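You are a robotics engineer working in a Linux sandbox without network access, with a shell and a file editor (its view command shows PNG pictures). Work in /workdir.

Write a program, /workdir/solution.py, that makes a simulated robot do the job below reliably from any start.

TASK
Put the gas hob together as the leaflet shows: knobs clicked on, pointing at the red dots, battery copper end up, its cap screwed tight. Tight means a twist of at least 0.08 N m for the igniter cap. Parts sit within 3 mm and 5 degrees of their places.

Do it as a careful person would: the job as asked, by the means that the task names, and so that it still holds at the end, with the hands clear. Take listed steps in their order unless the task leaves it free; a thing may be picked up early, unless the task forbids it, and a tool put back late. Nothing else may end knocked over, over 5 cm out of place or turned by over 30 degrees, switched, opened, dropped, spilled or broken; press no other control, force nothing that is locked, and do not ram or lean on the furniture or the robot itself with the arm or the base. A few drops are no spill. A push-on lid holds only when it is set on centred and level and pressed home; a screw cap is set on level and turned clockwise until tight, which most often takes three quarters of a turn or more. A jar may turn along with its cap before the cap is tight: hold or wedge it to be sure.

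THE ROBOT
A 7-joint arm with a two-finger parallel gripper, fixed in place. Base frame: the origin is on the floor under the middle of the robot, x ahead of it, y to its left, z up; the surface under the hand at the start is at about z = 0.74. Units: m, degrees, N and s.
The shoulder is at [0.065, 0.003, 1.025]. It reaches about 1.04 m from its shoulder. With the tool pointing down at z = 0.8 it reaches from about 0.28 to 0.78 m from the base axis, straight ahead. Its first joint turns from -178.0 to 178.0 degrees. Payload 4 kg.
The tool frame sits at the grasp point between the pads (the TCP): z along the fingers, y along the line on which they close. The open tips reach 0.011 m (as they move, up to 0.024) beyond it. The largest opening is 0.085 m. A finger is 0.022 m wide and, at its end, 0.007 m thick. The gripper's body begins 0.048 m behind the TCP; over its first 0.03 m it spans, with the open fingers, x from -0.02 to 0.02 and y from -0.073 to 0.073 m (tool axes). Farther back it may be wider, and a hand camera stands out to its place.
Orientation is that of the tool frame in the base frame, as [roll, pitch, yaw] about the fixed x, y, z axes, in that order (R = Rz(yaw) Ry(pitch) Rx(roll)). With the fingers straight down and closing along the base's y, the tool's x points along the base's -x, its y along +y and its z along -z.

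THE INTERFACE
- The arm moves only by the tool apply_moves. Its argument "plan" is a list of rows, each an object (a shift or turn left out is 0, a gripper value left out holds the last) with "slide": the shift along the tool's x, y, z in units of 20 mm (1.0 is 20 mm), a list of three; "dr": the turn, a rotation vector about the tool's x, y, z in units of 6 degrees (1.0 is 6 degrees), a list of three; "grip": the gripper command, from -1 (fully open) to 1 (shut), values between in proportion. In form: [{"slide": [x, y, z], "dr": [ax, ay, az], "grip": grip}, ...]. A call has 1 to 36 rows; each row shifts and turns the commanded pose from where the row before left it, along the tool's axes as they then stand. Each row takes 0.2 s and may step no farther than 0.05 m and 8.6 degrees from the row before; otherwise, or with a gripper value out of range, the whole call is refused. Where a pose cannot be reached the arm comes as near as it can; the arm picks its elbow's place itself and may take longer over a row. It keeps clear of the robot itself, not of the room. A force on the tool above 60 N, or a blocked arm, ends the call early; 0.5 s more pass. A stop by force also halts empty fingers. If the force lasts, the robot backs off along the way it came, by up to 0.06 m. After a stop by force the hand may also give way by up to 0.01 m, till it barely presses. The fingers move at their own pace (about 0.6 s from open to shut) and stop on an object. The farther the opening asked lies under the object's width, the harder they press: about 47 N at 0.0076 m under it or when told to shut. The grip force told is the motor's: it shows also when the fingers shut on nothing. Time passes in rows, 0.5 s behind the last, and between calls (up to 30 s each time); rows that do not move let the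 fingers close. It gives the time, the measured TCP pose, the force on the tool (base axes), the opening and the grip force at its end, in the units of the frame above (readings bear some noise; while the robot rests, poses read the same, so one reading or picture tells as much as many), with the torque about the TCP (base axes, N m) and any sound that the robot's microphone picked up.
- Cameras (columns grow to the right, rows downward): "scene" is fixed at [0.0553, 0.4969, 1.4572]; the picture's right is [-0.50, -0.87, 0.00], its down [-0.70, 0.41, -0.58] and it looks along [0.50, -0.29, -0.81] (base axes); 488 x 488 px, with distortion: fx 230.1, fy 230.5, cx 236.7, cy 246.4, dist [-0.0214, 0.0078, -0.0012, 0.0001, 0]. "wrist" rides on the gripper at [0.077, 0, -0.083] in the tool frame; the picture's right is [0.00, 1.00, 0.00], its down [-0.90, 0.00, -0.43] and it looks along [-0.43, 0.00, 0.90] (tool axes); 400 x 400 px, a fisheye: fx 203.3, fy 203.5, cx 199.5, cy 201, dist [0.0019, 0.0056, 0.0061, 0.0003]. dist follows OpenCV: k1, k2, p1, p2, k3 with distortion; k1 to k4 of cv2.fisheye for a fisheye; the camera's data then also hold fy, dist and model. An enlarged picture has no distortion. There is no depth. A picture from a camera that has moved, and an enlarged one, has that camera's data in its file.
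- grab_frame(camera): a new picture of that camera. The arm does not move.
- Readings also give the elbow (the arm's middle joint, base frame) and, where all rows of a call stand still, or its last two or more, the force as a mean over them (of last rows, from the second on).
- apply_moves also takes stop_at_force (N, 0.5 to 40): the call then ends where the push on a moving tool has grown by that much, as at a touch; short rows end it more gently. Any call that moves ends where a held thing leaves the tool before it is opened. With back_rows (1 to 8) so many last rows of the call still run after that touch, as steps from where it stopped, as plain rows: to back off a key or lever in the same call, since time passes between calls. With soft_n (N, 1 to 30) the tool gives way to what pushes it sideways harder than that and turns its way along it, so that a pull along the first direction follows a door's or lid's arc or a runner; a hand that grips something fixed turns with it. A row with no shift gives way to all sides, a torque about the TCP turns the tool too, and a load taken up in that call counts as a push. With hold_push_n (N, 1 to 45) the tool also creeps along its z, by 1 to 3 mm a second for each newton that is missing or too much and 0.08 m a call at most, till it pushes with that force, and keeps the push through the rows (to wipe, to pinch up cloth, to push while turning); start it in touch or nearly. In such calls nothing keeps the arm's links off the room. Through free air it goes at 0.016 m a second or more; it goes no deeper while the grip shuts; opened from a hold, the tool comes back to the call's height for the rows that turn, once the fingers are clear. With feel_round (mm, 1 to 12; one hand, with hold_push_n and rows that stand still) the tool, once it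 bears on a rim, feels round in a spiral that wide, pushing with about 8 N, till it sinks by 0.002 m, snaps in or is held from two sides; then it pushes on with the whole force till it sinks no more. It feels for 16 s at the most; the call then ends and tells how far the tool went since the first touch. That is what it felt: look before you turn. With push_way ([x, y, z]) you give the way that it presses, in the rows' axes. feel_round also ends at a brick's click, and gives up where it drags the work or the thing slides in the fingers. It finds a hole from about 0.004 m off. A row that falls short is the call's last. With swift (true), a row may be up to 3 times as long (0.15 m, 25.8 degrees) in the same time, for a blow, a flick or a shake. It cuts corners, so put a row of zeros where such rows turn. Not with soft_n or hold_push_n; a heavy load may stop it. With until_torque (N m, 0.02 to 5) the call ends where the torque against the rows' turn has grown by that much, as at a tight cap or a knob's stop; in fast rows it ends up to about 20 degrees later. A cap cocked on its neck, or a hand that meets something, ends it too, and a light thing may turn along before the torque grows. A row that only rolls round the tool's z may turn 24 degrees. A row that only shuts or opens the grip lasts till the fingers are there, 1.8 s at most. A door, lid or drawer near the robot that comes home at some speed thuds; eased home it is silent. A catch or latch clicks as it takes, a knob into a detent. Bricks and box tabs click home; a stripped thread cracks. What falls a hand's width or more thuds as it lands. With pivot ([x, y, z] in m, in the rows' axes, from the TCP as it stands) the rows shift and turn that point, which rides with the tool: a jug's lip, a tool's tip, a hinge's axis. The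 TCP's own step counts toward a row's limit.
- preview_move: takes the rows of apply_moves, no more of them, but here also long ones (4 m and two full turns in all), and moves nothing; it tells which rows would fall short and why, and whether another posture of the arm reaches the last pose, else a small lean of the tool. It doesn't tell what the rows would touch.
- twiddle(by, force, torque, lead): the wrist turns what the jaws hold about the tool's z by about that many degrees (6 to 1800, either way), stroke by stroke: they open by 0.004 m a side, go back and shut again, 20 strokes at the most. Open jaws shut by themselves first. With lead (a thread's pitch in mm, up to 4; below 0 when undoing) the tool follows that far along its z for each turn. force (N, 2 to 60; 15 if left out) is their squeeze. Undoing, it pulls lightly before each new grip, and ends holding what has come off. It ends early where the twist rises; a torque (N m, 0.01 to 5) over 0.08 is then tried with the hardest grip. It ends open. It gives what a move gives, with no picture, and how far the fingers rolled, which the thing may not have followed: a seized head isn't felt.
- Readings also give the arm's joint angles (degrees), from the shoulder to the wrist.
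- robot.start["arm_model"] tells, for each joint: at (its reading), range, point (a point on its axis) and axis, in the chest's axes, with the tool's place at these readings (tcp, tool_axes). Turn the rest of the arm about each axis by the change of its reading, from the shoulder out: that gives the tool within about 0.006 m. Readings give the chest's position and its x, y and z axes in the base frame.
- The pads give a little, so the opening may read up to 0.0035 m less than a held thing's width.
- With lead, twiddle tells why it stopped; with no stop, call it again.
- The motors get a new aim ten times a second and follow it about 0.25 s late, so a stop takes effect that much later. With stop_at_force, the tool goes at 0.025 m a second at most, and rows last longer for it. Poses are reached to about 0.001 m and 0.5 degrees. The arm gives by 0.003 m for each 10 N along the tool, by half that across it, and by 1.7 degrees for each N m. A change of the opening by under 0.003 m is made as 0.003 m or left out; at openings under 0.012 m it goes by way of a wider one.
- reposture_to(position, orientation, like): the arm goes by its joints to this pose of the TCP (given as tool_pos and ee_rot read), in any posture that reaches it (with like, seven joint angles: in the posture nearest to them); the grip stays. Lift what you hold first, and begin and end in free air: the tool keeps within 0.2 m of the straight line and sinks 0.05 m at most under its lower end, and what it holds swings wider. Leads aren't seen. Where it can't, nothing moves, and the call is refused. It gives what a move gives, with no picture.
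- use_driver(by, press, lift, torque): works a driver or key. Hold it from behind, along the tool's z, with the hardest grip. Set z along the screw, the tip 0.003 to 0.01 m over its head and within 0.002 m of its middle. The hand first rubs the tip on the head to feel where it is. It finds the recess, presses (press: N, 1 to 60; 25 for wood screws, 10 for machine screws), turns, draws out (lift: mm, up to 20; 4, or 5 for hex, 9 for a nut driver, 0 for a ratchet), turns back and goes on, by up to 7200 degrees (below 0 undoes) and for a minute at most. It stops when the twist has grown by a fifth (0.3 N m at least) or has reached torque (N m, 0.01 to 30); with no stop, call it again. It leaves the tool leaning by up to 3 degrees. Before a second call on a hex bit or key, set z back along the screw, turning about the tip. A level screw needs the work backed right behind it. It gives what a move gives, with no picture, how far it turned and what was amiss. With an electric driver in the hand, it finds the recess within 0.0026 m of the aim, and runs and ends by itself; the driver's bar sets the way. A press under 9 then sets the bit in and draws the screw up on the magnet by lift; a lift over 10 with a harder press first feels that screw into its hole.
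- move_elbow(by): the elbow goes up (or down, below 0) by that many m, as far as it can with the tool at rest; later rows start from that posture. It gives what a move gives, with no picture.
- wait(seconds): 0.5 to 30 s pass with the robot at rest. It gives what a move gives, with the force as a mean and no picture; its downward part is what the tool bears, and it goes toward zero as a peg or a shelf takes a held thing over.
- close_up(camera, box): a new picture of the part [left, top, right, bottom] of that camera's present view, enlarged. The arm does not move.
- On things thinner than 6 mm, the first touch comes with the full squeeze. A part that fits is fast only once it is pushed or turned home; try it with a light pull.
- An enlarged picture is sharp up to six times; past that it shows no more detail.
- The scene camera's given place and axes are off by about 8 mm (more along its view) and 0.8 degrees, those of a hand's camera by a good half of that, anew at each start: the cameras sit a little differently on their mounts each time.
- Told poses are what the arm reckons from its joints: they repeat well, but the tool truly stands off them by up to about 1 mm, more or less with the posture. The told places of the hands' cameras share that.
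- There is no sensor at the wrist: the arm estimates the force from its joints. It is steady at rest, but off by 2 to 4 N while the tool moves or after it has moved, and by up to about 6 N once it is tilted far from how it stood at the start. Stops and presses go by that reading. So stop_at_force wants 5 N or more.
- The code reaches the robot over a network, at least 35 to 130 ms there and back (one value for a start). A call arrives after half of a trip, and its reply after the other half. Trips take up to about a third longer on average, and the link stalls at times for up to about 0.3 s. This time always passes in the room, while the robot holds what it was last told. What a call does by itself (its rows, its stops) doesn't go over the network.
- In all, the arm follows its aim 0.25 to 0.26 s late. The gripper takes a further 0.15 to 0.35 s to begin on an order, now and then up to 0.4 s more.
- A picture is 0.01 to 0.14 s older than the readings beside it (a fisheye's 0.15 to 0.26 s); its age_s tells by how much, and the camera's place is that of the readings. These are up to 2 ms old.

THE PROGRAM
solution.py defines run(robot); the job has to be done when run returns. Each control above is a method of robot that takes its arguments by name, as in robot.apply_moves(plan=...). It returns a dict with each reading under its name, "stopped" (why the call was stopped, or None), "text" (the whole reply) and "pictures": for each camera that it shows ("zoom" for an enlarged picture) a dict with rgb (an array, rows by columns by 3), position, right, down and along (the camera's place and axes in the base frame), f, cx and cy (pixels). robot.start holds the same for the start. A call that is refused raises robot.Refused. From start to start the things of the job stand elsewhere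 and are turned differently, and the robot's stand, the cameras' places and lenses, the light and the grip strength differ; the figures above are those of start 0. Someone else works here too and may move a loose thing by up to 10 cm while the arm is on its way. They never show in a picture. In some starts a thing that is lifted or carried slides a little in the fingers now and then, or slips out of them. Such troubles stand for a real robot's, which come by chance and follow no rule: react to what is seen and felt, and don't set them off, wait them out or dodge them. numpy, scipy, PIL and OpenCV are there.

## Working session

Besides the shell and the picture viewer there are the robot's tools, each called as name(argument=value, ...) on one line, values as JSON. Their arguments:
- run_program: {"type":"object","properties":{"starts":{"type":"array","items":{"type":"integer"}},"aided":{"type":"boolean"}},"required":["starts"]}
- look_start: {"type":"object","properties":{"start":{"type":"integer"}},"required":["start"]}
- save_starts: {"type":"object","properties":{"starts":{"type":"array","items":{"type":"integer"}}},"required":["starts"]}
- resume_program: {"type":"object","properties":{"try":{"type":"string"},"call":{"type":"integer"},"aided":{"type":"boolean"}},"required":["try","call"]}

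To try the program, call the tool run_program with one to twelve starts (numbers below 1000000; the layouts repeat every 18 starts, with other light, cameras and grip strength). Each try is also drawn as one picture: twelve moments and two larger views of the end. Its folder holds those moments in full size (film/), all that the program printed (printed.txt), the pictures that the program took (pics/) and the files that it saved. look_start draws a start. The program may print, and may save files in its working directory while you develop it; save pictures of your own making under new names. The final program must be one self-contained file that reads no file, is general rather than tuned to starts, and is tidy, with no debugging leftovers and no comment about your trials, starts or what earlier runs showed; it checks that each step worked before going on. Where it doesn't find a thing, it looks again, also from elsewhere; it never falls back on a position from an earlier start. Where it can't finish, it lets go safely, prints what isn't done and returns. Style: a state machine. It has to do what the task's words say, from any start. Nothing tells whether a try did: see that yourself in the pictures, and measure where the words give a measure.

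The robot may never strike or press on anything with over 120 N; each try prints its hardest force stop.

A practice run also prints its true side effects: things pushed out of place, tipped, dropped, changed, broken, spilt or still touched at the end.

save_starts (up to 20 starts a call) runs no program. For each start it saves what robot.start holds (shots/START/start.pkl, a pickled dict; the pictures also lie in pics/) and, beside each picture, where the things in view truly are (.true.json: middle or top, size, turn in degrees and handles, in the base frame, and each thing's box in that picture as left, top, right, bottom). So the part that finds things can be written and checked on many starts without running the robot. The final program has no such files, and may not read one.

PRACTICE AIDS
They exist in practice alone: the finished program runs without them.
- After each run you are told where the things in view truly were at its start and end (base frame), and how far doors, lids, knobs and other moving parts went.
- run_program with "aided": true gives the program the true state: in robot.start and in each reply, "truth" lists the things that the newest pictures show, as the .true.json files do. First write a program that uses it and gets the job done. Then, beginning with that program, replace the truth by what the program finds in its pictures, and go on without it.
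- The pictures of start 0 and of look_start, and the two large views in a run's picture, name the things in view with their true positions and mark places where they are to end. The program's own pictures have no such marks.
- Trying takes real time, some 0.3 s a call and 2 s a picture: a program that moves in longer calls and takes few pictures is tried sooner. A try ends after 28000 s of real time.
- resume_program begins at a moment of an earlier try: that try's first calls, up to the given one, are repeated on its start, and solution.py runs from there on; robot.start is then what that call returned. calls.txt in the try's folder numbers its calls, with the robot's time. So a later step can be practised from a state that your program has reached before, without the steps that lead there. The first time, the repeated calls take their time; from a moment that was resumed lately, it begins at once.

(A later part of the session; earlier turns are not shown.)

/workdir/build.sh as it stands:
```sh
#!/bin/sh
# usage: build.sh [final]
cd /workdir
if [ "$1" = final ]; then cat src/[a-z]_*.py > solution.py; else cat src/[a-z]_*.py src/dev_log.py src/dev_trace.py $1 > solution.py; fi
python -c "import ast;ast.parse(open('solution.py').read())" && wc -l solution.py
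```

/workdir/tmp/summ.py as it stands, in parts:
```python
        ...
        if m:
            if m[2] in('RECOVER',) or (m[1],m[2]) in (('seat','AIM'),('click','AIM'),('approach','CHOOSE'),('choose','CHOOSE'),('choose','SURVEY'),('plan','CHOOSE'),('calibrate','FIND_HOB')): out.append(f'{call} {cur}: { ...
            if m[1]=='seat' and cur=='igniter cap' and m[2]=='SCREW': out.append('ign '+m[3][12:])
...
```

View /workdir/runs/028_start10/film.png

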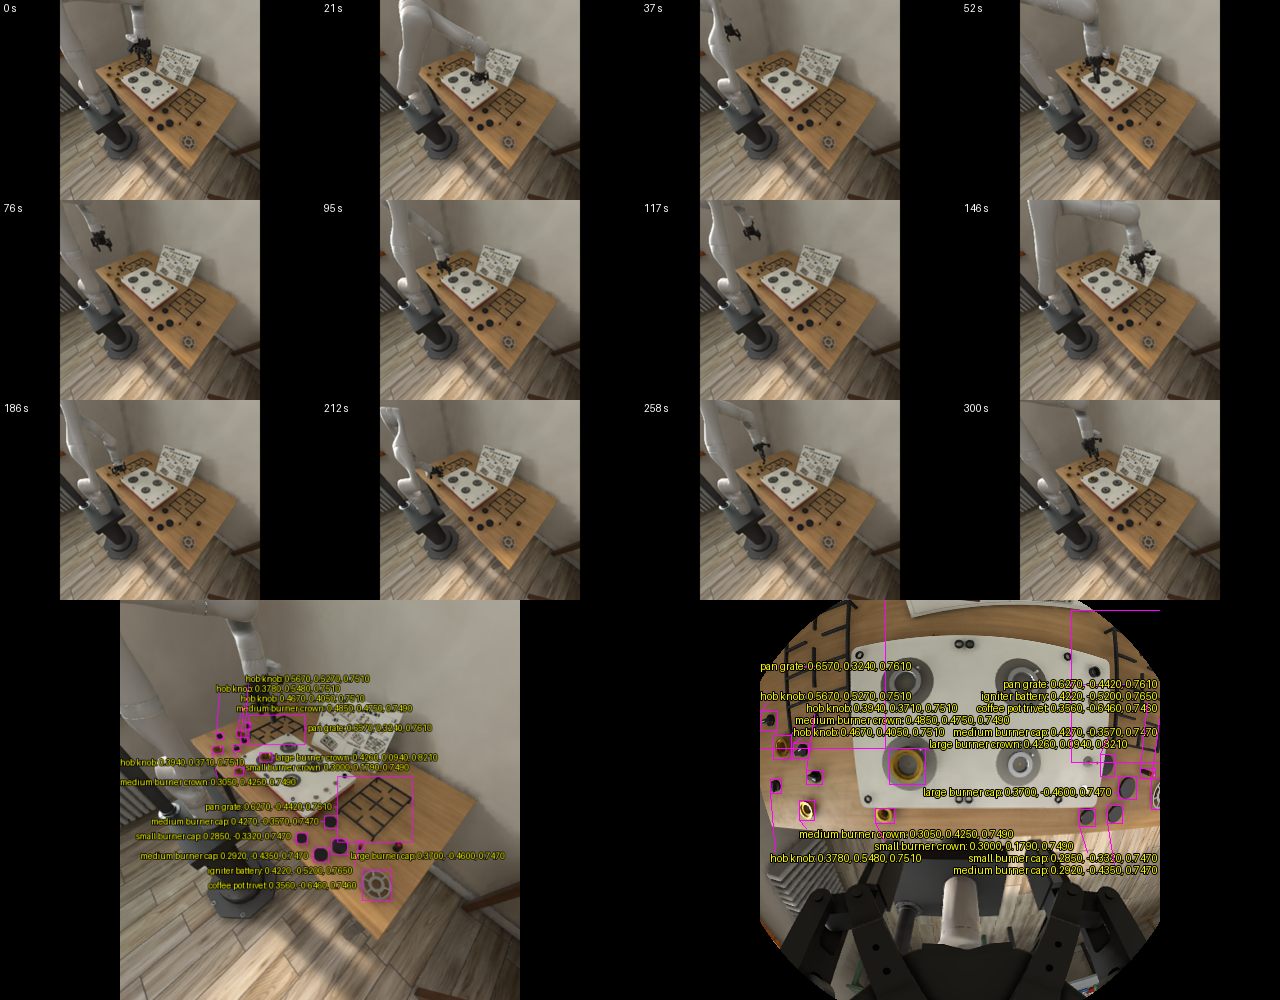

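```bash
cd /workdir; awk '/^24[4-9] /,/^251 /' runs/027_start6/log.txt | cut -c1-170 | head -20; echo; awk '/^251 /{exit} /check -> CHOOSE/{n++} END{print n}' runs/027_start6/log.txt; grep -n "==== grate\|blocked\|-> RECOVER" runs/027_start8/log.txt | cut -c1-220
```

```text
244 close_up {'box': [151, 151, 246, 247]}
   # approach fit s0.96 v1.00 d [-0.7, 0.8, 0.0] r [0.0, 0.0, 0.7]
   # approach -> GRIP 0.1s 
245 apply plan=16 stop_at_force=6 t645.5 [429.2, 559.0, 772.2] [179.9, 0.0, 7.8] F [0.3, 0.7, -0.6] M [-0.13, -0.01, 0.23] w 28.1 g 0.0 q [55, 65, -4, 48, 4, 67, -50]  
246 apply plan=3 t647.3 [429.3, 559.2, 772.5] [-180.0, 0.0, 7.8] F [0.4, 0.9, -0.4] M [-0.15, 0.01, 0.22] w 12.4 g 39.3 q [55, 65, -4, 48, 4, 67, -50]  
   # grip -> CARRY 0.0s 
247 apply plan=6 t649.1 [429.7, 557.9, 890.8] [-179.9, -0.1, 7.3] F [0.8, 0.8, -1.3] M [-0.09, 0.2, 0.1] w 0.0 g 29.1 q [55, 58, -4, 40, 3, 82, -50] stopped in row 6: the
   # carry -> RECOVER 0.0s 
248 apply plan=3 t650.9 [429.8, 558.0, 891.1] [-179.9, -0.1, 7.3] F [0.9, 0.8, -1.3] M [-0.09, 0.23, 0.1] w 28.1 g 0.1 q [55, 58, -4, 40, 3, 82, -50]  
249 apply plan=4 t652.3 [429.8, 557.7, 909.3] [-179.9, -0.1, 7.3] F [0.2, 1.5, -1.4] M [-0.33, 0.01, 0.22] w 28.1 g 0.2 q [55, 58, -4, 38, 3, 84, -50]  
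250 apply plan=10 t654.9 [391.0, 499.6, 1080.0] [-179.9, -16.5, 56.4] F [0.0, -0.4, -0.4] M [0.04, -0.14, 0.01] w 28.1 g 0.0 q [48, 29, -16, 65, 9, 70, -6]  
251 close_up {'box': [115, 78, 282, 245]}

13
458:   # plan -> APPROACH 0.2s ==== grate at [0.7, 0.517, 0.74] fitting False pinch w6 yaw0 lean 30 cost 8.7
466:256 apply plan=30 t667.0 [683.3, 481.5, 836.9] [-175.4, -27.1, 78.9] F [0.3, 0.8, -2.8] M [-0.3, 0.18, -0.15] w 6.1 g 48.7 q [26, 71, -9, 29, -16, 67, 56] stopped in row 30: the arm was blocked; the commanded pose i 
467:   # carry -> RECOVER 0.0s 
478:   # plan -> APPROACH 0.2s ==== grate at [0.709, 0.519, 0.74] fitting False pinch w6 yaw90 lean 40 cost 12.0
502:   # plan -> APPROACH 0.1s ==== grate at [0.636, -0.349, 0.74] fitting True pinch w30 yaw135 lean 0 cost 1.1
```

```bash
cd /workdir; python tmp/res.py 027_6 13 SEARCH 14; awk '/^25[0-9] /,/^251 /' runs/027_start8/log.txt | cut -c1-150 | head -3;  awk '/==== grate/{exit} /check -> CHOOSE/{n++} END{print n}' runs/027_start8/log.txt; sed -n 452,458p runs/027_start8/log.txt | cut -c1-120
```

```text
1575 solution.py
250 apply plan=27 t650.5 [524.1, 378.7, 1079.0] [179.9, -21.9, 39.3] F [2.3, -0.2, 2.1] M [0.13, 0.25, 0.02] w 28.5 g 0.1 q [48, 24, 15, 74, -8, 61, 6
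251 close_up {'box': [92, 19, 308, 235]}
252 apply plan=13 t655.0 [696.0, 488.1, 838.4] [179.9, -29.9, 81.1] F [0.5, 1.3, 2.0] M [-0.15, 0.15, -0.14] w 28.5 g 0.0 q [26, 69, -9, 34, -17, 59, 
14
249 close_up {'box': [139, 169, 254, 284]}
   # hob_as_seen fit s0.95 v0.03 d [0.5, 0.0, -0.5] r [0.0, 0.0, -0.1]
   # check -> CHOOSE 0.1s 
250 apply plan=27 t650.5 [524.1, 378.7, 1079.0] [179.9, -21.9, 39.3] F [2.3, -0.2, 2.1] M [0.13, 0.25, 0.02] w 28.5 g 0.
251 close_up {'box': [92, 19, 308, 235]}
   # choose -> PLAN 1.0s 
   # plan -> APPROACH 0.2s ==== grate at [0.7, 0.517, 0.74] fitting False pinch w6 yaw0 lean 30 cost 8.7
```

resume_program(try="027_start6", call=249)

```text
start 6: the program ran to its end; ended at 828 s after 66 calls; force stops 0; side effects: none; picture: runs/029_start6/film.png
truly, at the start (base frame, m): large burner crown middle [0.358, 0.338, 0.749], turned 4.0 degrees; large burner cap middle [0.445, -0.41, 0.747], turned -90.0 degrees; medium burner crown middle [0.333, 0.237, 0.749], turned -133.0 degrees; medium burner cap middle [0.451, -0.312, 0.747], turned -84.0 degrees; small burner crown middle [0.54, 0.339, 0.749], turned -167.0 degrees; small burner cap middle [0.342, -0.214, 0.747], turned -78.0 degrees; medium burner crown middle [0.419, 0.632, 0.749], turned -125.0 degrees; medium burner cap middle [0.355, -0.416, 0.747], turned -60.0 degrees; pan grate middle [0.806, 0.377, 0.761], turned -87.0 degrees; pan grate middle [0.644, -0.419, 0.761], turned -92.0 degrees; coffee pot trivet middle [0.371, -0.611, 0.746], turned 104.0 degrees; igniter battery middle [0.544, -0.665, 0.765], turned -6.0 degrees; hob knob middle [0.357, 0.504, 0.751], turned -16.0 degrees; hob knob middle [0.345, 0.446, 0.751], turned 178.0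 degrees; hob knob middle [0.43, 0.559, 0.751], turned 8.0 degrees; hob knob middle [0.596, 0.498, 0.751], turned -144.0 degrees
truly, at the end (base frame, m): large burner crown middle [0.477, 0.145, 0.821], turned -26.0 degrees; large burner cap middle [0.478, 0.145, 0.832], turned -45.0 degrees; medium burner crown middle [0.623, 0.145, 0.821], turned -177.0 degrees; medium burner cap middle [0.623, 0.145, 0.832], turned -10.0 degrees; small burner cap middle [0.478, -0.055, 0.832], turned -63.0 degrees; medium burner crown middle [0.624, -0.056, 0.821], turned 174.0 degrees; medium burner cap middle [0.624, -0.056, 0.832], turned 5.0 degrees; pan grate middle [0.806, 0.377, 0.761], turned -87.0 degrees; pan grate middle [0.644, -0.419, 0.761], turned -92.0 degrees; coffee pot trivet middle [0.371, -0.611, 0.746], turned 104.0 degrees; hob knob middle [0.489, -0.205, 0.824], turned -90.0 degrees; hob knob middle [0.55, -0.205, 0.824], turned -90.0 degrees; hob knob middle [0.428, -0.205, 0.824], turned -90.0 degrees; hob knob middle [0.611, -0.205, 0.824], turned -90.0 degrees; igniter cap middle [0.672, -0.205, 0.828], turned 167.0 degrees; table gas hob middle [0.561, 0.002, 0.783], turned -90.0 degrees
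Not done: grate, grate, trivet
```

```bash
cd /workdir; grep '#' runs/029_start6/log.txt | cut -c1-200; python tmp/res.py 027_8 14 CHOOSE
```

```text
   # search -> CHOOSE 1.0s ([], 'SUS', [[0.43, 0.558, 0.74]])
   # choose -> EXAMINE 0.0s 
   # examine -> PLAN 44.1s ('knob', 50, 90, 0.411, 0.554, 0.745, 1.0)
   # plan -> APPROACH 1.4s ==== knob/50 at [0.411, 0.554, 0.745] fitting False pinch w34 yaw0 lean -2 cost 3.3
   # approach fit s0.71 v1.00 d [-1.9, 1.3, 0.0] r [0.0, 0.0, -3.4]
   # approach -> GRIP 0.1s 
   # grip -> CARRY 0.0s 
   # carry -> AIM 0.0s 
   # held s0.89 v0.70 d [-2.1, 0.3, -3.8] r [-1.1, 1.0, 2.7]
   # aim -> AIM 0.1s 
   # held s0.92 v0.60 d [-0.3, 0.0, -0.7] r [-0.1, -0.6, 0.4]
   # aim -> SEAT 0.1s 
   # seat -> LET_GO 0.0s height left 0.2
   # let_go -> SEARCH 0.0s 
   # search -> CHOOSE 1.3s ([('knob', 0, 0.401, 0.45, 0.74, 0.89)], 'SUS', [[0.391, 0.448, 0.74]])
   # choose -> PLAN 1.1s 
   # plan -> APPROACH 0.1s ==== knob at [0.401, 0.45, 0.74] fitting True pinch w12 yaw0 lean 0 cost 3.5
   # approach fit s0.97 v1.00 d [-0.2, -0.2, 0.0] r [0.0, 0.0, -0.3]
   # approach -> GRIP 0.1s 
   # grip -> CARRY 0.0s 
   # carry -> AIM 0.0s 
   # held s0.99 v0.74 d [-0.0, 0.9, -0.7] r [0.1, -0.4, -0.0]
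   # hob_as_seen fit s0.98 v0.04 d [1.0, 0.1, 0.3] r [0.0, 0.0, -0.0]
   # aim -> SEAT 0.1s 
   # seat -> CLICK 0.0s height left 0.5
   # click -> LET_GO 0.0s height left -0.7
   # let_go -> CHECK 0.0s 
   # hob_as_seen fit s0.92 v0.04 d [1.1, 0.0, -0.0] r [0.0, 0.0, -0.0]
   # check -> CHOOSE 0.2s 
   # finish -> DONE 0.0s 
1575 solution.py
```

resume_program(try="027_start8", call=250)

```text
start 8: the program ran to its end; ended at 845 s after 85 calls; force stops 0; side effects: none; picture: runs/030_start8/film.png
truly, at the start (base frame, m): large burner crown middle [0.284, 0.141, 0.749], turned 29.0 degrees; large burner cap middle [0.417, -0.356, 0.747], turned -167.0 degrees; medium burner crown middle [0.369, 0.428, 0.749], turned -97.0 degrees; medium burner cap middle [0.372, -0.267, 0.747], turned -167.0 degrees; small burner crown middle [0.277, 0.303, 0.749], turned 5.0 degrees; small burner cap middle [0.273, -0.252, 0.747], turned 61.0 degrees; medium burner crown middle [0.449, 0.473, 0.749], turned 2.0 degrees; medium burner cap middle [0.296, -0.406, 0.747], turned -98.0 degrees; pan grate middle [0.701, 0.517, 0.761], turned -9.0 degrees; pan grate middle [0.637, -0.35, 0.761], turned -94.0 degrees; coffee pot trivet middle [0.31, -0.518, 0.746], turned -103.0 degrees; igniter battery middle [0.51, -0.521, 0.765], turned 45.0 degrees; hob knob middle [0.3, 0.67, 0.751], turned -90.0 degrees; hob knob middle [0.343, 0.584, 0.751], turned 168.0 degrees; hob knob middle [0.478, 0.59, 0.751], turned 93.0 degrees; hob knob middle [0.424, 0.686, 0.751], turned 70.0 degrees
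truly, at the end (base frame, m): large burner crown middle [0.427, 0.195, 0.821], turned 26.0 degrees; large burner cap middle [0.428, 0.195, 0.832], turned -92.0 degrees; medium burner cap middle [0.572, 0.195, 0.832], turned -92.0 degrees; small burner crown middle [0.427, -0.005, 0.821], turned -26.0 degrees; small burner cap middle [0.427, -0.005, 0.832], turned 106.0 degrees; medium burner crown middle [0.573, 0.195, 0.821], turned -23.0 degrees; medium burner cap middle [0.574, -0.006, 0.832], turned -38.0 degrees; pan grate middle [0.5, 0.195, 0.831], turned -90.0 degrees; pan grate middle [0.5, -0.005, 0.831], turned -90.0 degrees; coffee pot trivet middle [0.427, -0.005, 0.85], turned -90.0 degrees; hob knob middle [0.439, -0.155, 0.824], turned -89.0 degrees; hob knob middle [0.561, -0.155, 0.824], turned -89.0 degrees; hob knob middle [0.5, -0.155, 0.824], turned -90.0 degrees; hob knob middle [0.378, -0.155, 0.824], turned -90.0 degrees; igniter cap middle [0.622, -0.155, 0.828], turned -80.0 degrees; table gas hob middle [0.511, 0.052, 0.783], turned -90.0 degrees
The hob is put together.
```

```bash
cd /workdir
grep '#' runs/030_start8/log.txt | cut -c1-200; grep -n "blocked\|left the" runs/030_start8/log.txt | cut -c1-220
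```

```text
   # choose -> PLAN 1.0s 
   # plan -> APPROACH 0.4s ==== grate at [0.7, 0.516, 0.74] fitting False pinch w6 yaw0 lean 30 cost 9.5
   # approach fit s0.90 v0.54 d [-0.1, 0.6, 0.0] r [0.0, 0.0, 0.1]
   # approach -> GRIP 0.1s 
   # grip -> CARRY 0.0s 
   # carry -> AIM 0.0s 
   # held s0.90 v0.54 d [-0.3, -0.5, -0.5] r [-0.1, 0.5, -0.1]
   # aim -> SEAT 0.1s 
   # seat -> LET_GO 0.0s height left -0.3
   # let_go -> SEARCH 0.0s 
   # search -> CHOOSE 3.0s ([('grate', 0, 0.636, -0.349, 0.74, 0.97), ('grate', 0, 0.411, 0.441, 0.74, 0.96)], 'SUS', [])
   # choose -> PLAN 7.2s 
   # plan -> APPROACH 0.1s ==== grate at [0.412, 0.441, 0.74] fitting True pinch w30 yaw45 lean 0 cost 0.4
   # approach fit s0.90 v0.70 d [-0.1, -0.1, 0.0] r [0.0, 0.0, 0.0]
   # approach -> GRIP 0.1s 
   # grip -> CARRY 0.0s 
   # carry -> AIM 0.0s 
   # held s0.83 v0.70 d [-0.0, 0.3, -0.7] r [0.0, -0.2, -0.0]
   # hob_as_seen fit s0.72 v0.48 d [-0.3, -0.0, 0.2] r [0.0, 0.0, 0.1]
   # aim -> SEAT 0.2s 
   # seat -> LET_GO 0.0s height left -0.8
   # let_go -> CHECK 0.0s 
   # hob_as_seen fit s0.74 v0.38 d [-0.5, -0.1, -0.1] r [0.0, 0.0, 0.0]
   # check -> CHOOSE 0.2s 
   # choose -> PLAN 1.0s 
   # plan -> APPROACH 0.1s ==== grate at [0.636, -0.349, 0.74] fitting True pinch w30 yaw135 lean 0 cost 0.7
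   # approach fit s0.89 v0.69 d [-0.2, -0.7, 0.0] r [0.0, 0.0, -0.0]
   # approach -> GRIP 0.1s 
   # grip -> CARRY 0.0s 
   # carry -> AIM 0.0s 
   # held s0.74 v0.70 d [-0.2, -0.2, -0.6] r [-0.1, 0.1, -0.0]
   # hob_as_seen fit s0.72 v0.41 d [0.4, -0.2, -0.0] r [0.0, 0.0, 0.0]
   # aim -> SEAT 0.8s 
   # seat -> LET_GO 0.0s height left -0.4
   # let_go -> CHECK 0.0s 
   # hob_as_seen fit s0.71 v0.34 d [-0.0, 0.1, -0.1] r [0.0, 0.0, 0.1]
   # check -> CHOOSE 0.2s 
   # choose -> PLAN 0.3s 
   # plan -> APPROACH 0.2s ==== trivet at [0.31, -0.518, 0.74] fitting True pinch w56 yaw0 lean 0 cost 3.1
   # approach fit s0.74 v1.00 d [-0.5, 0.1, 0.0] r [0.0, 0.0, -0.3]
   # approach -> GRIP 0.1s 
   # grip -> CARRY 0.0s 
   # carry -> AIM 0.0s 
   # held s0.75 v0.79 d [0.1, 0.4, 0.1] r [0.1, 0.1, 0.7]
   # hob_as_seen fit s0.84 v0.11 d [-0.1, -0.2, -0.1] r [0.0, 0.0, 0.0]
   # aim -> SEAT 0.8s 
   # seat -> LET_GO 0.0s height left -0.3
   # let_go -> CHECK 0.0s 
   # hob_as_seen fit s0.86 v0.09 d [0.2, -0.1, 0.1] r [0.0, 0.0, -0.0]
   # check -> CHOOSE 0.4s 
   # choose -> FINISH 0.0s 
   # finish -> DONE 0.0s 
38:33 apply plan=30 t717.4 [685.9, 483.4, 855.8] [-176.7, -27.8, 79.4] F [2.1, 0.0, -4.4] M [-0.11, 0.3, -0.01] w 6.1 g 48.7 q [25, 70, -19, 29, -6, 66, 53] stopped in row 30: the arm was blocked; the commanded pose i [(
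```

```bash
cd /workdir; ./build.sh; rm -rf old/src_031; cp -r src old/src_031
```

```text
1555 solution.py
```

run_program(starts=[14,15,16,17,13,10])

```text
start 14: the program ran to its end; ended at 864 s after 321 calls; force stops 0; side effects: none; picture: runs/031_start14/film.png
truly, at the start (base frame, m): large burner crown middle [0.361, 0.668, 0.749], turned 111.0 degrees; large burner cap middle [0.455, -0.376, 0.747], turned -104.0 degrees; medium burner crown middle [0.437, 0.409, 0.749], turned -86.0 degrees; medium burner cap middle [0.413, -0.292, 0.747], turned -92.0 degrees; small burner crown middle [0.336, 0.214, 0.749], turned -128.0 degrees; small burner cap middle [0.337, -0.205, 0.747], turned 33.0 degrees; medium burner crown middle [0.352, 0.421, 0.749], turned 107.0 degrees; medium burner cap middle [0.335, -0.335, 0.747], turned -173.0 degrees; pan grate middle [0.74, 0.459, 0.761], turned -90.0 degrees; pan grate middle [0.665, -0.337, 0.761], turned -91.0 degrees; coffee pot trivet middle [0.422, -0.547, 0.746], turned 7.0 degrees; igniter battery middle [0.548, -0.489, 0.765], turned 1.0 degrees; hob knob middle [0.328, 0.579, 0.751], turned -158.0 degrees; hob knob middle [0.511, 0.384, 0.751], turned -88.0 degrees; hob knob middle [0.599, 0.625, 0.751], turned -62.0 degrees; hob knob middle [0.444, 0.61, 0.751], turned 179.0 degrees
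truly, at the end (base frame, m): large burner crown middle [0.477, 0.195, 0.821], turned 69.0 degrees; large burner cap middle [0.477, 0.195, 0.832], turned -29.0 degrees; medium burner crown middle [0.623, 0.195, 0.821], turned -115.0 degrees; medium burner cap middle [0.623, 0.195, 0.832], turned -32.0 degrees; small burner crown middle [0.476, -0.005, 0.821], turned -145.0 degrees; small burner cap middle [0.477, -0.005, 0.832], turned 48.0 degrees; medium burner crown middle [0.624, -0.005, 0.821], turned 47.0 degrees; medium burner cap middle [0.623, -0.005, 0.832], turned -128.0 degrees; pan grate middle [0.551, 0.195, 0.831], turned -90.0 degrees; pan grate middle [0.551, -0.004, 0.831], turned -90.0 degrees; coffee pot trivet middle [0.477, -0.005, 0.85], turned 30.0 degrees; hob knob middle [0.55, -0.155, 0.824], turned -90.0 degrees; hob knob middle [0.611, -0.155, 0.824], turned -89.0 degrees; hob knob middle [0.428, -0.155, 0.824], turned -90.0 degrees; hob knob middle [0.489, -0.155, 0.824], turned -90.0 degrees; igniter cap middle [0.672, -0.155, 0.828], turned 36.0 degrees
The hob is put together.

start 15: the program ran to its end; ended at 737 s after 279 calls; force stops 0; side effects: none; picture: runs/031_start15/film.png
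truly, at the start (base frame, m): large burner crown middle [0.353, 0.416, 0.749], turned -123.0 degrees; large burner cap middle [0.395, -0.36, 0.747], turned -90.0 degrees; medium burner crown middle [0.545, 0.488, 0.749], turned -173.0 degrees; medium burner cap middle [0.408, -0.275, 0.747], turned 100.0 degrees; small burner crown middle [0.327, 0.64, 0.749], turned 73.0 degrees; small burner cap middle [0.312, -0.292, 0.747], turned 14.0 degrees; medium burner crown middle [0.534, 0.391, 0.749], turned -3.0 degrees; medium burner cap middle [0.313, -0.378, 0.747], turned 170.0 degrees; pan grate middle [0.738, 0.49, 0.761], turned -163.0 degrees; pan grate middle [0.605, -0.34, 0.761], turned -90.0 degrees; coffee pot trivet middle [0.35, -0.544, 0.746], turned -136.0 degrees; igniter battery middle [0.43, -0.441, 0.765], turned -179.0 degrees; hob knob middle [0.274, 0.468, 0.751], turned -160.0 degrees; hob knob middle [0.457, 0.459, 0.751], turned -168.0 degrees; hob knob middle [0.339, 0.534, 0.751], turned -63.0 degrees; hob knob middle [0.503, 0.592, 0.751], turned -6.0 degrees
truly, at the end (base frame, m): large burner crown middle [0.427, 0.195, 0.821], turned -168.0 degrees; large burner cap middle [0.428, 0.195, 0.832], turned -15.0 degrees; medium burner crown middle [0.573, -0.005, 0.821], turned 142.0 degrees; medium burner cap middle [0.573, 0.195, 0.832], turned 145.0 degrees; small burner crown middle [0.428, -0.004, 0.821], turned 12.0 degrees; small burner cap middle [0.427, -0.005, 0.832], turned 59.0 degrees; medium burner crown middle [0.573, 0.196, 0.821], turned -38.0 degrees; medium burner cap middle [0.574, -0.006, 0.832], turned -130.0 degrees; pan grate middle [0.5, 0.196, 0.831], turned -90.0 degrees; pan grate middle [0.501, -0.004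, 0.831], turned -90.0 degrees; coffee pot trivet middle [0.428, -0.005, 0.85], turned -90.0 degrees; hob knob middle [0.5, -0.155, 0.824], turned -90.0 degrees; hob knob middle [0.561, -0.155, 0.824], turned -90.0 degrees; hob knob middle [0.439, -0.155, 0.824], turned -90.0 degrees; hob knob middle [0.378, -0.155, 0.824], turned -90.0 degrees; igniter cap middle [0.622, -0.155, 0.828], turned -43.0 degrees
The hob is put together.

start 16: the program ran to its end; ended at 1699 s after 493 calls; force stops 0; side effects: none; picture: runs/031_start16/film.png
truly, at the start (base frame, m): large burner crown middle [0.33, 0.325, 0.749], turned -144.0 degrees; large burner cap middle [0.458, -0.387, 0.747], turned 178.0 degrees; medium burner crown middle [0.431, 0.314, 0.749], turned -17.0 degrees; medium burner cap middle [0.329, -0.178, 0.747], turned -89.0 degrees; small burner crown middle [0.331, 0.583, 0.749], turned -43.0 degrees; small burner cap middle [0.458, -0.298, 0.747], turned -106.0 degrees; medium burner crown middle [0.339, 0.009, 0.749], turned -22.0 degrees; medium burner cap middle [0.367, -0.377, 0.747], turned -128.0 degrees; pan grate middle [0.689, 0.371, 0.761], turned -89.0 degrees; pan grate middle [0.665, -0.397, 0.761], turned -91.0 degrees; coffee pot trivet middle [0.399, -0.523, 0.746], turned 52.0 degrees; igniter battery middle [0.476, -0.622, 0.765], turned 147.0 degrees; hob knob middle [0.412, 0.433, 0.751], turned -59.0 degrees; hob knob middle [0.438, 0.603, 0.751], turned -138.0 degrees; hob knob middle [0.529, 0.542, 0.751], turned 109.0 degrees; hob knob middle [0.483, 0.463, 0.751], turned 76.0 degrees
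truly, at the end (base frame, m): large burner crown middle [0.477, 0.144, 0.821], turned -173.0 degrees; large burner cap middle [0.476, 0.144, 0.832], turned -119.0 degrees; medium burner crown middle [0.623, 0.145, 0.821], turned -64.0 degrees; medium burner cap middle [0.624, 0.145, 0.832], turned -45.0 degrees; small burner crown middle [0.476, -0.055, 0.821], turned -116.0 degrees; small burner cap middle [0.477, -0.055, 0.832], turned -43.0 degrees; medium burner crown middle [0.623, -0.055, 0.821], turned -22.0 degrees; medium burner cap middle [0.623, -0.055, 0.832], turned -82.0 degrees; pan grate middle [0.55, 0.146, 0.831], turned -90.0 degrees; pan grate middle [0.551, -0.055, 0.831], turned -90.0 degrees; coffee pot trivet middle [0.478, -0.055, 0.85], turned 90.0 degrees; hob knob middle [0.428, -0.205, 0.824], turned -90.0 degrees; hob knob middle [0.489, -0.205, 0.824], turned -90.0 degrees; hob knob middle [0.55, -0.205, 0.824], turned -90.0 degrees; hob knob middle [0.611, -0.205, 0.824], turned -90.0 degrees; igniter cap middle [0.672, -0.205, 0.828], turned -93.0 degrees
The hob is put together.

start 17: the program ran to its end; ended at 778 s after 298 calls; force stops 0; side effects: none; picture: runs/031_start17/film.png
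truly, at the start (base frame, m): large burner crown middle [0.239, -0.147, 0.749], turned -8.0 degrees; large burner cap middle [0.354, -0.647, 0.747], turned -81.0 degrees; medium burner crown middle [0.287, 0.193, 0.749], turned -4.0 degrees; medium burner cap middle [0.354, -0.516, 0.747], turned -115.0 degrees; small burner crown middle [0.461, 0.33, 0.749], turned 71.0 degrees; small burner cap middle [0.224, -0.552, 0.747], turned 61.0 degrees; medium burner crown middle [0.458, 0.434, 0.749], turned -88.0 degrees; medium burner cap middle [0.256, -0.653, 0.747], turned -111.0 degrees; pan grate middle [0.555, 0.18, 0.761], turned -89.0 degrees; pan grate middle [0.581, -0.633, 0.761], turned -97.0 degrees; coffee pot trivet middle [0.271, -0.8, 0.746], turned -127.0 degrees; igniter battery middle [0.446, -0.805, 0.765], turned 127.0 degrees; hob knob middle [0.331, 0.337, 0.751], turned 152.0 degrees; hob knob middle [0.373, 0.451, 0.751], turned -33.0 degrees; hob knob middle [0.361, 0.251, 0.751], turned 31.0 degrees; hob knob middle [0.614, 0.407, 0.751], turned -124.0 degrees
truly, at the end (base frame, m): large burner cap middle [0.377, -0.055, 0.832], turned -36.0 degrees; medium burner cap middle [0.523, -0.055, 0.832], turned -55.0 degrees; small burner crown middle [0.377, -0.255, 0.821], turned -20.0 degrees; small burner cap middle [0.378, -0.256, 0.832], turned 90.0 degrees; medium burner crown middle [0.523, -0.255, 0.821], turned -162.0 degrees; medium burner cap middle [0.524, -0.255, 0.832], turned -67.0 degrees; pan grate middle [0.45, -0.055, 0.831], turned -90.0 degrees; pan grate middle [0.451, -0.255, 0.831], turned -90.0 degrees; coffee pot trivet middle [0.378, -0.254, 0.85], turned -29.0 degrees; hob knob middle [0.45, -0.405, 0.824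], turned -90.0 degrees; hob knob middle [0.328, -0.405, 0.824], turned -90.0 degrees; hob knob middle [0.511, -0.405, 0.824], turned -90.0 degrees; hob knob middle [0.389, -0.405, 0.824], turned -90.0 degrees; igniter cap middle [0.572, -0.405, 0.828], turned 104.0 degrees; table gas hob middle [0.461, -0.197, 0.783], turned -90.0 degrees
The hob is put together.

start 13: the program ran to its end; ended at 781 s after 296 calls; force stops 0; side effects: none; picture: runs/031_start13/film.png
truly, at the start (base frame, m): large burner crown middle [0.276, 0.198, 0.749], turned 174.0 degrees; large burner cap middle [0.385, -0.422, 0.747], turned -81.0 degrees; medium burner crown middle [0.377, 0.321, 0.749], turned -38.0 degrees; medium burner cap middle [0.47, -0.321, 0.747], turned -104.0 degrees; small burner crown middle [0.283, 0.308, 0.749], turned -18.0 degrees; small burner cap middle [0.359, -0.296, 0.747], turned 98.0 degrees; medium burner crown middle [0.391, 0.616, 0.749], turned 13.0 degrees; medium burner cap middle [0.293, -0.402, 0.747], turned -18.0 degrees; pan grate middle [0.584, 0.384, 0.761], turned -93.0 degrees; pan grate middle [0.677, -0.378, 0.761], turned -85.0 degrees; coffee pot trivet middle [0.335, -0.594, 0.746], turned -22.0 degrees; igniter battery middle [0.512, -0.512, 0.765], turned -151.0 degrees; hob knob middle [0.307, 0.576, 0.751], turned -18.0 degrees; hob knob middle [0.382, 0.445, 0.751], turned 112.0 degrees; hob knob middle [0.371, 0.543, 0.751], turned 4.0 degrees; hob knob middle [0.493, 0.599, 0.751], turned 4.0 degrees
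truly, at the end (base frame, m): large burner cap middle [0.426, 0.145, 0.832], turned -21.0 degrees; medium burner crown middle [0.574, 0.145, 0.821], turned -67.0 degrees; medium burner cap middle [0.575, 0.145, 0.832], turned -46.0 degrees; small burner crown middle [0.427, -0.055, 0.821], turned -93.0 degrees; small burner cap middle [0.427, -0.055, 0.832], turned 158.0 degrees; medium burner cap middle [0.574, -0.055, 0.832], turned 42.0 degrees; pan grate middle [0.501, 0.145, 0.831], turned -90.0 degrees; pan grate middle [0.5, -0.054, 0.831], turned -90.0 degrees; coffee pot trivet middle [0.428, -0.056, 0.85], turned 30.0 degrees; hob knob middle [0.439, -0.205, 0.824], turned -90.0 degrees; hob knob middle [0.561, -0.205, 0.824], turned -90.0 degrees; hob knob middle [0.5, -0.205, 0.824], turned -90.0 degrees; hob knob middle [0.378, -0.205, 0.824], turned -90.0 degrees; igniter cap middle [0.622, -0.205, 0.828], turned 174.0 degrees; table gas hob middle [0.511, 0.002, 0.783], turned -90.0 degrees
The hob is put together.

start 10: the program ran to its end; ended at 828 s after 320 calls; force stops 0; side effects: none; picture: runs/031_start10/film.png
truly, at the start (base frame, m): large burner crown middle [0.338, 0.28, 0.749], turned -68.0 degrees; large burner cap middle [0.37, -0.46, 0.747], turned -175.0 degrees; medium burner crown middle [0.305, 0.425, 0.749], turned -65.0 degrees; medium burner cap middle [0.427, -0.357, 0.747], turned -86.0 degrees; small burner crown middle [0.3, 0.179, 0.749], turned -8.0 degrees; small burner cap middle [0.285, -0.332, 0.747], turned -123.0 degrees; medium burner crown middle [0.485, 0.475, 0.749], turned 7.0 degrees; medium burner cap middle [0.292, -0.435, 0.747], turned 89.0 degrees; pan grate middle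 [0.657, 0.324, 0.761], turned -87.0 degrees; pan grate middle [0.627, -0.442, 0.761], turned -90.0 degrees; coffee pot trivet middle [0.356, -0.646, 0.746], turned 112.0 degrees; igniter battery middle [0.422, -0.52, 0.765], turned 124.0 degrees; hob knob middle [0.394, 0.371, 0.751], turned -107.0 degrees; hob knob middle [0.467, 0.405, 0.751], turned -68.0 degrees; hob knob middle [0.378, 0.548, 0.751], turned 160.0 degrees; hob knob middle [0.567, 0.527, 0.751], turned 89.0 degrees
truly, at the end (base frame, m): large burner crown middle [0.428, 0.095, 0.821], turned -97.0 degrees; large burner cap middle [0.429, 0.095, 0.832], turned -101.0 degrees; medium burner crown middle [0.574, -0.105, 0.821], turned -139.0 degrees; medium burner cap middle [0.573, 0.095, 0.832], turned -11.0 degrees; small burner cap middle [0.426, -0.105, 0.832], turned -48.0 degrees; medium burner crown middle [0.573, 0.095, 0.821], turned -65.0 degrees; medium burner cap middle [0.574, -0.106, 0.832], turned 173.0 degrees; pan grate middle [0.501, 0.096, 0.831], turned -90.0 degrees; pan grate middle [0.5, -0.105, 0.831], turned -90.0 degrees; coffee pot trivet middle [0.427, -0.105, 0.85], turned 150.0 degrees; hob knob middle [0.561, -0.255, 0.824], turned -90.0 degrees; hob knob middle [0.5, -0.255, 0.824], turned -90.0 degrees; hob knob middle [0.378, -0.255, 0.824], turned -90.0 degrees; hob knob middle [0.439, -0.255, 0.824], turned -90.0 degrees; igniter cap middle [0.622, -0.255, 0.828], turned 55.0 degrees; table gas hob middle [0.511, -0.048, 0.783], turned -90.0 degrees
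The hob is put together.
```

```bash
cd /workdir
sed -i "s/('choose','CHOOSE'),/('choose','CHOOSE'),('examine','CHOOSE'),('examine','PLAN'),('check','CHECK'),('check','PLAN'),('check','SEARCH'),('recover','CHECK'),/; s/{m\[3\]\[:30\]}/{m[3][:60]}/" tmp/summ.py; python tmp/summ.py runs/031_start*
```

```text
== runs/031_start10 320 calls: The hob is put together.
   55 med crown:  apply plan=14 t124.9 [490.4, 375.0, 871.6] w 0.0 g 25.3 q [40, 44, -2, 74, 1, 62, -2] stopped in row 4: the held thing left the tool; the commande 
   55 med crown: carry->RECOVER 
   133 med cap:  apply plan=15 t285.7 [450.6, -302.1, 876.3] w 0.0 g 16.5 q [-35, 35, 5, 92, -3, 54, 2] stopped in row 7: the held thing left the tool; the commande [('heard', 'thud')]
   133 med cap: heard thud
   133 med cap: carry->RECOVER 
   143 med cap: examine->PLAN ('medium cap', 0, 0, 0.415, -0.345, 0.74, 1.0)
   ign 5.2 tw360.0 tw360.0 tw323.0! tw2.0!
   224 knob: feel
   240 knob: feel
== runs/031_start13 296 calls: The hob is put together.
   151 battery: feel
   ign 5.8 tw360.0 tw360.0 tw322.0! tw2.0!
   195 knob: held s0.97 [0.1, 0.6, -4.0] [0.1, -1.9, -0.1]
   213 knob: feel
   230 knob: feel
   274 grate: held s0.86 [-3.4, 0.2, -7.2] [0.2, 5.2, -0.0]
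== runs/031_start14 321 calls: The hob is put together.
   ign 4.9 tw360.0 tw360.0 tw360.0 tw42.0! tw2.0!
   191 knob: grip->RECOVER 
   206 knob: feel
   264 knob: examine->PLAN ('knob', 0, 0, 0.432, 0.409, 0.74, 1.0)
   273 knob: feel
== runs/031_start15 279 calls: The hob is put together.
   ign 5.5 tw360.0 tw360.0 tw322.0! tw2.0!
   181 knob: feel
   213 knob: feel
   230 knob: feel
   259 grate: held s0.84 [0.3, -0.1, -6.7] [-0.2, 0.0, 0.0]
== runs/031_start16 493 calls: The hob is put together.
   97 lg cap: feel
   150 battery: feel
   178 igniter cap: feel
   ign 4.6 tw360.0 tw360.0 tw360.0 tw2.0! tw2.0!
   193 knob:  apply plan=6 t537.2 [412.6, 432.9, 857.4] w 0.0 g 38.9 q [55, 43, 7, 78, -6, 59, -104] stopped in row 5: the held thing left the tool; the commande 
   193 knob: carry->RECOVER 
   208 knob: feel
   224 knob: feel
   240 knob: feel
   246 knob: choose->SURVEY 
   270 knob: choose->SURVEY 
   302 knob: examine->CHOOSE None
   306 knob: examine->CHOOSE None
   311 knob: examine->PLAN ('knob', 50, 81, 0.613, -0.308, 0.747, 1.0)
   311 knob: plan->CHOOSE 
   317 knob: examine->PLAN ('knob', 50, 94, 0.593, -0.33, 0.746, 1.0)
   317 knob: plan->CHOOSE 
   ...
   446 grate:  apply plan=14 t1590.9 [542.7, 370.5, 907.7] w 0.0 g 36.3 q [50, 42, 17, 73, -6, 58, -34] stopped in row 5: the held thing left the tool; the commande [('heard', 'thud')]
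   446 grate: heard thud
   446 grate: carry->RECOVER 
== runs/031_start17 298 calls: The hob is put together.
   149 battery: held s1.0 [0.1, -0.1, -4.6] [-0.3, -0.6, -0.0]
   ign 5.0 tw360.0 tw360.0 tw327.0! tw1.0!
   275 grate:  apply plan=32 t729.5 [548.1, -622.7, 875.7] w 6.1 g 46.0 q [-64, 70, -16, 27, -10, 70, 55] stopped in row 32: the arm was blocked; the commanded pose i [('stops so far', '1')]
```

```bash
cd /workdir; awk '/^189 /,/^199 /' runs/031_start16/log.txt | cut -c1-250; echo ...; awk '/^244 /,/^430 /' runs/031_start16/log.txt | grep '#' | cut -c1-330; echo; awk '/^187 /,/^197 /' runs/031_start14/log.txt | cut -c1-250
```

```text
189 apply plan=19 t530.3 [413.6, 432.9, 830.4] [179.8, 0.0, -57.5] F [0.0, -0.7, 0.1] M [0.02, 0.15, -0.04] w 27.6 g 0.0 q [54, 46, 6, 79, -6, 56, -104]  
190 close_up {'box': [152, 149, 249, 246]}
   # approach fit s0.95 v1.00 d [-1.5, 0.5, 0.0] r [0.0, 0.0, -0.9]
   # approach -> GRIP 0.1s 
191 apply plan=16 stop_at_force=6 t534.2 [411.9, 433.2, 773.5] [179.7, 0.0, -58.9] F [-1.3, -1.4, 2.6] M [0.19, -0.02, -0.06] w 27.6 g 0.0 q [54, 50, 6, 81, -7, 49, -105]  
192 apply plan=3 t535.8 [412.0, 433.2, 773.5] [179.8, 0.0, -58.9] F [-1.5, -1.2, 2.7] M [0.18, -0.03, -0.08] w 12.3 g 49.3 q [54, 50, 6, 81, -7, 49, -105]  
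   # grip -> CARRY 0.0s 
193 apply plan=6 t537.2 [412.6, 432.9, 857.4] [180.0, 0.1, -57.9] F [1.5, -0.8, 1.9] M [0.17, 0.31, -0.08] w 0.0 g 38.9 q [55, 43, 7, 78, -6, 59, -104] stopped in row 5: the held thing left the tool; the commande 
   # carry -> RECOVER 0.0s 
194 apply plan=3 t538.8 [412.7, 433.1, 857.6] [180.0, 0.1, -57.9] F [1.4, -0.8, 2.1] M [0.18, 0.27, -0.08] w 27.9 g 0.1 q [55, 43, 7, 78, -6, 59, -104]  
195 apply plan=6 t540.5 [412.4, 433.0, 910.3] [-179.9, 0.1, -57.9] F [-0.3, -0.6, 0.1] M [0.17, 0.01, -0.04] w 27.9 g 0.2 q [55, 40, 8, 74, -5, 66, -105]  
   # recover -> SEARCH 0.0s 
196 apply plan=17 t544.5 [393.4, 409.2, 1080.1] [179.9, -11.5, 51.1] F [-1.0, 0.1, 3.4] M [-0.01, 0.09, -0.04] w 27.9 g 0.0 q [40, 22, -16, 74, 7, 73, -5]  
197 close_up {'box': [114, 78, 284, 247]}
   # search -> CHOOSE 1.7s ([('knob', 0, 0.439, 0.603, 0.74, 0.94), ('knob', 0, 0.484, 0.462, 0.74, 0.91), ('knob', 0, 0.53, 0.542, 0.74, 0.85)], 'SUS', [[0.412, 0.433, 0.74]])
198 apply plan=5 t547.8 [464.4, 440.3, 1079.7] [-179.9, -14.3, 47.3] F [-0.6, -2.1, 1.0] M [0.3, 0.09, -0.01] w 27.9 g 0.1 q [40, 30, -14, 62, 8, 74, -5]  
199 close_up {'box': [136, 108, 263, 235]}
...
   # let_go -> CHECK 0.0s 
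   # hob_as_seen fit s1.00 v0.02 d [-0.3, 0.5, 0.2] r [0.0, 0.0, 0.1]
   # check -> CHOOSE 0.2s 
   # choose -> SURVEY 0.0s 
   # survey -> CHOOSE 9.4s ([('grate', 0, 0.69, 0.371, 0.74, 0.99), ('grate', 0, 0.665, -0.397, 0.74, 0.98), ('trivet', 0, 0.398, -0.524, 0.74, 0.91)], 'SUS', [])
   # choose -> SURVEY 0.0s 
   # survey -> CHOOSE 32.8s ([('grate', 0, 0.69, 0.371, 0.74, 0.99), ('grate', 0, 0.665, -0.397, 0.74, 0.98), ('trivet', 0, 0.398, -0.523, 0.74, 0.92)], 'SUS', [[0.428, -0.205, 0.81], [0.419, 0.42, 0.74], [0.338, -0.092, 0.74], [0.623, -0.343, 0.74], [0.616, -0.296, 0.74], [0.742, -0.064, 0.74], [0.729, 0.14, 0.74], [0.336, 0.03
   # choose -> EXAMINE 0.0s 
   # examine -> CHOOSE 38.4s None
   # choose -> EXAMINE 0.0s 
   # examine -> CHOOSE 38.6s None
   # choose -> EXAMINE 0.0s 
   # examine -> PLAN 40.0s ('knob', 50, 81, 0.613, -0.308, 0.747, 1.0)
   # plan -> CHOOSE 345.4s 
   # choose -> EXAMINE 0.0s 
   # examine -> PLAN 39.0s ('knob', 50, 94, 0.593, -0.33, 0.746, 1.0)
   # plan -> CHOOSE 220.0s 
   # choose -> EXAMINE 0.0s 
   # examine -> CHOOSE 37.4s None
   # choose -> EXAMINE 0.0s 
   # examine -> CHOOSE 36.7s None
   # choose -> EXAMINE 0.0s 
   # examine -> PLAN 36.1s ('knob', 50, 84, 0.708, 0.114, 0.782, 1.0)
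   # plan -> CHOOSE 314.2s 
   # choose -> EXAMINE 0.0s 
   # examine -> CHOOSE 40.6s None
   # choose -> EXAMINE 0.0s 
   # examine -> CHOOSE 39.3s None
   # choose -> EXAMINE 0.0s 
   # examine -> PLAN 34.6s ('knob', 57, 102, 0.712, 0.366, 0.778, 1.0)
   # plan -> APPROACH 19.0s ==== knob/56 at [0.712, 0.366, 0.778] fitting False pinch w34 yaw0 lean 22 cost 6.3
   # approach fit s0.17 v1.00 d [-0.2, 0.6, 0.0] r [0.0, 0.0, 0.4]
   # approach -> RECOVER 0.1s 
   # recover -> SEARCH 0.0s 
   # search -> CHOOSE 2.5s ([], 'SUS', [[0.712, 0.368, 0.74]])
   # choose -> EXAMINE 0.0s 
   # examine -> PLAN 37.5s ('knob', 50, 83, 0.728, 0.373, 0.749, 1.0)
   # plan -> CHOOSE 338.6s 
   # choose -> SURVEY 0.0s 
   # survey -> CHOOSE 29.9s ([('grate', 0, 0.69, 0.37, 0.74, 0.99), ('grate', 0, 0.665, -0.398, 0.74, 0.99), ('trivet', 0, 0.398, -0.523, 0.74, 0.92)], 'SUS', [[0.428, 0.421, 0.74], [0.431, -0.262, 0.74], [0.537, -0.436, 0.74], [0.56, -0.37, 0.74], [0.629, -0.351, 0.74], [0.75, -0.222, 0.74], [0.33, 0.09, 0.74], [0.468, 0.312, 0
   # choose -> EXAMINE 0.0s 
   # examine -> PLAN 39.7s ('knob', 50, 88, 0.55, 0.329, 0.75, 1.0)
   # plan -> CHOOSE 292.8s 
   # choose -> EXAMINE 0.0s 
   # examine -> CHOOSE 46.4s None
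   # choose -> EXAMINE 0.0s 
   # examine -> PLAN 42.8s ('knob', 50, 94, 0.418, 0.424, 0.74, 1.0)
   # plan -> APPROACH 0.3s ==== knob/50 at [0.418, 0.424, 0.74] fitting False pinch w34 yaw0 lean -2 cost 1.4
   # approach fit s0.93 v1.00 d [-0.2, 0.1, 0.0] r [0.0, 0.0, 0.7]
   # approach -> GRIP 0.1s 
   # grip -> CARRY 0.0s 
   # carry -> AIM 0.0s 
   # held s0.88 v0.54 d [0.0, -0.4, 0.5] r [0.3, 0.3, 0.1]
   # aim -> SEAT 0.1s 
   # seat -> LET_GO 0.0s height left 0.2
   # let_go -> SEARCH 0.0s 
   # search -> CHOOSE 1.6s ([('knob', 0, 0.358, 0.416, 0.74, 0.77)], 'SUS', [[0.364, 0.418, 0.74]])
   # choose -> EXAMINE 0.0s 
   # examine -> PLAN 45.2s ('knob', 0, 0, 0.356, 0.417, 0.74, 1.0)
   # plan -> APPROACH 0.1s ==== knob at [0.356, 0.417, 0.74] fitting True pinch w12 yaw0 lean 0 cost 3.8
   # approach fit s0.96 v1.00 d [0.8, -1.2, 0.0] r [0.0, -0.0, 6.4]
   # approach -> GRIP 0.1s 
   # grip -> CARRY 0.0s 
   # carry -> AIM 0.0s 

187 close_up {'box': [136, 103, 261, 228]}
   # choose -> PLAN 0.7s 
   # plan -> APPROACH 0.2s ==== knob at [0.511, 0.385, 0.74] fitting True pinch w12 yaw180 lean 0 cost 5.0
188 apply plan=12 t518.6 [510.2, 384.6, 829.6] [180.0, 0.0, 93.6] F [-1.5, 0.6, -1.6] M [0.16, -0.25, 0.2] w 27.8 g 0.0 q [30, 52, -21, 70, 19, 62, 41]  
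189 close_up {'box': [154, 152, 247, 245]}
   # approach fit s0.95 v1.00 d [-0.4, -0.6, 0.0] r [0.0, 0.0, -1.3]
   # approach -> GRIP 0.1s 
190 apply plan=16 stop_at_force=6 t522.5 [509.9, 384.6, 773.1] [180.0, 0.0, 92.2] F [-0.1, -0.1, -0.5] M [0.09, 0.06, 0.21] w 27.8 g 0.2 q [31, 56, -19, 72, 20, 55, 39]  
191 apply plan=3 t524.3 [509.9, 384.7, 773.1] [180.0, 0.0, 92.2] F [-0.3, -0.3, -0.6] M [0.11, 0.04, 0.23] w 0.0 g 34.8 q [31, 56, -19, 72, 20, 55, 39]  
   # grip -> RECOVER 0.0s 
192 apply plan=3 t525.9 [509.9, 384.7, 773.2] [180.0, 0.0, 92.2] F [-0.2, -0.1, -0.4] M [0.09, 0.03, 0.23] w 28.1 g 0.1 q [31, 56, -19, 72, 20, 55, 39]  
193 apply plan=12 t528.8 [510.2, 384.0, 910.2] [180.0, 0.0, 92.2] F [-0.9, 0.2, -2.4] M [0.09, -0.34, 0.25] w 28.1 g 0.1 q [30, 47, -22, 64, 16, 72, 42]  
   # recover -> SEARCH 0.0s 
194 apply plan=10 t531.4 [487.2, 364.2, 1080.0] [-180.0, -12.9, 40.1] F [-0.8, 0.6, -2.0] M [-0.01, -0.16, -0.07] w 28.1 g 0.1 q [32, 26, -13, 69, 7, 73, -5]  
195 close_up {'box': [116, 83, 282, 248]}
   # search -> CHOOSE 3.3s ([('knob', 0, 0.534, 0.467, 0.74, 0.86), ('knob', 0, 0.328, 0.579, 0.74, 0.84), ('knob', 0, 0.444, 0.611, 0.74, 0.8), ('knob', 0, 0.599, 0.625, 0.74, 0.77)], 'SUS', [[0.51, 0.384, 0.74], [0.671, 0.312, 0.74], [0.501, 0.226,
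196 apply plan=4 t536.2 [486.9, 420.8, 1079.3] [179.9, -16.0, 44.6] F [0.1, 0.1, -1.3] M [0.15, -0.05, 0.16] w 28.1 g 0.1 q [37, 29, -14, 64, 8, 71, -5]  
197 close_up {'box': [136, 98, 261, 223]}
```

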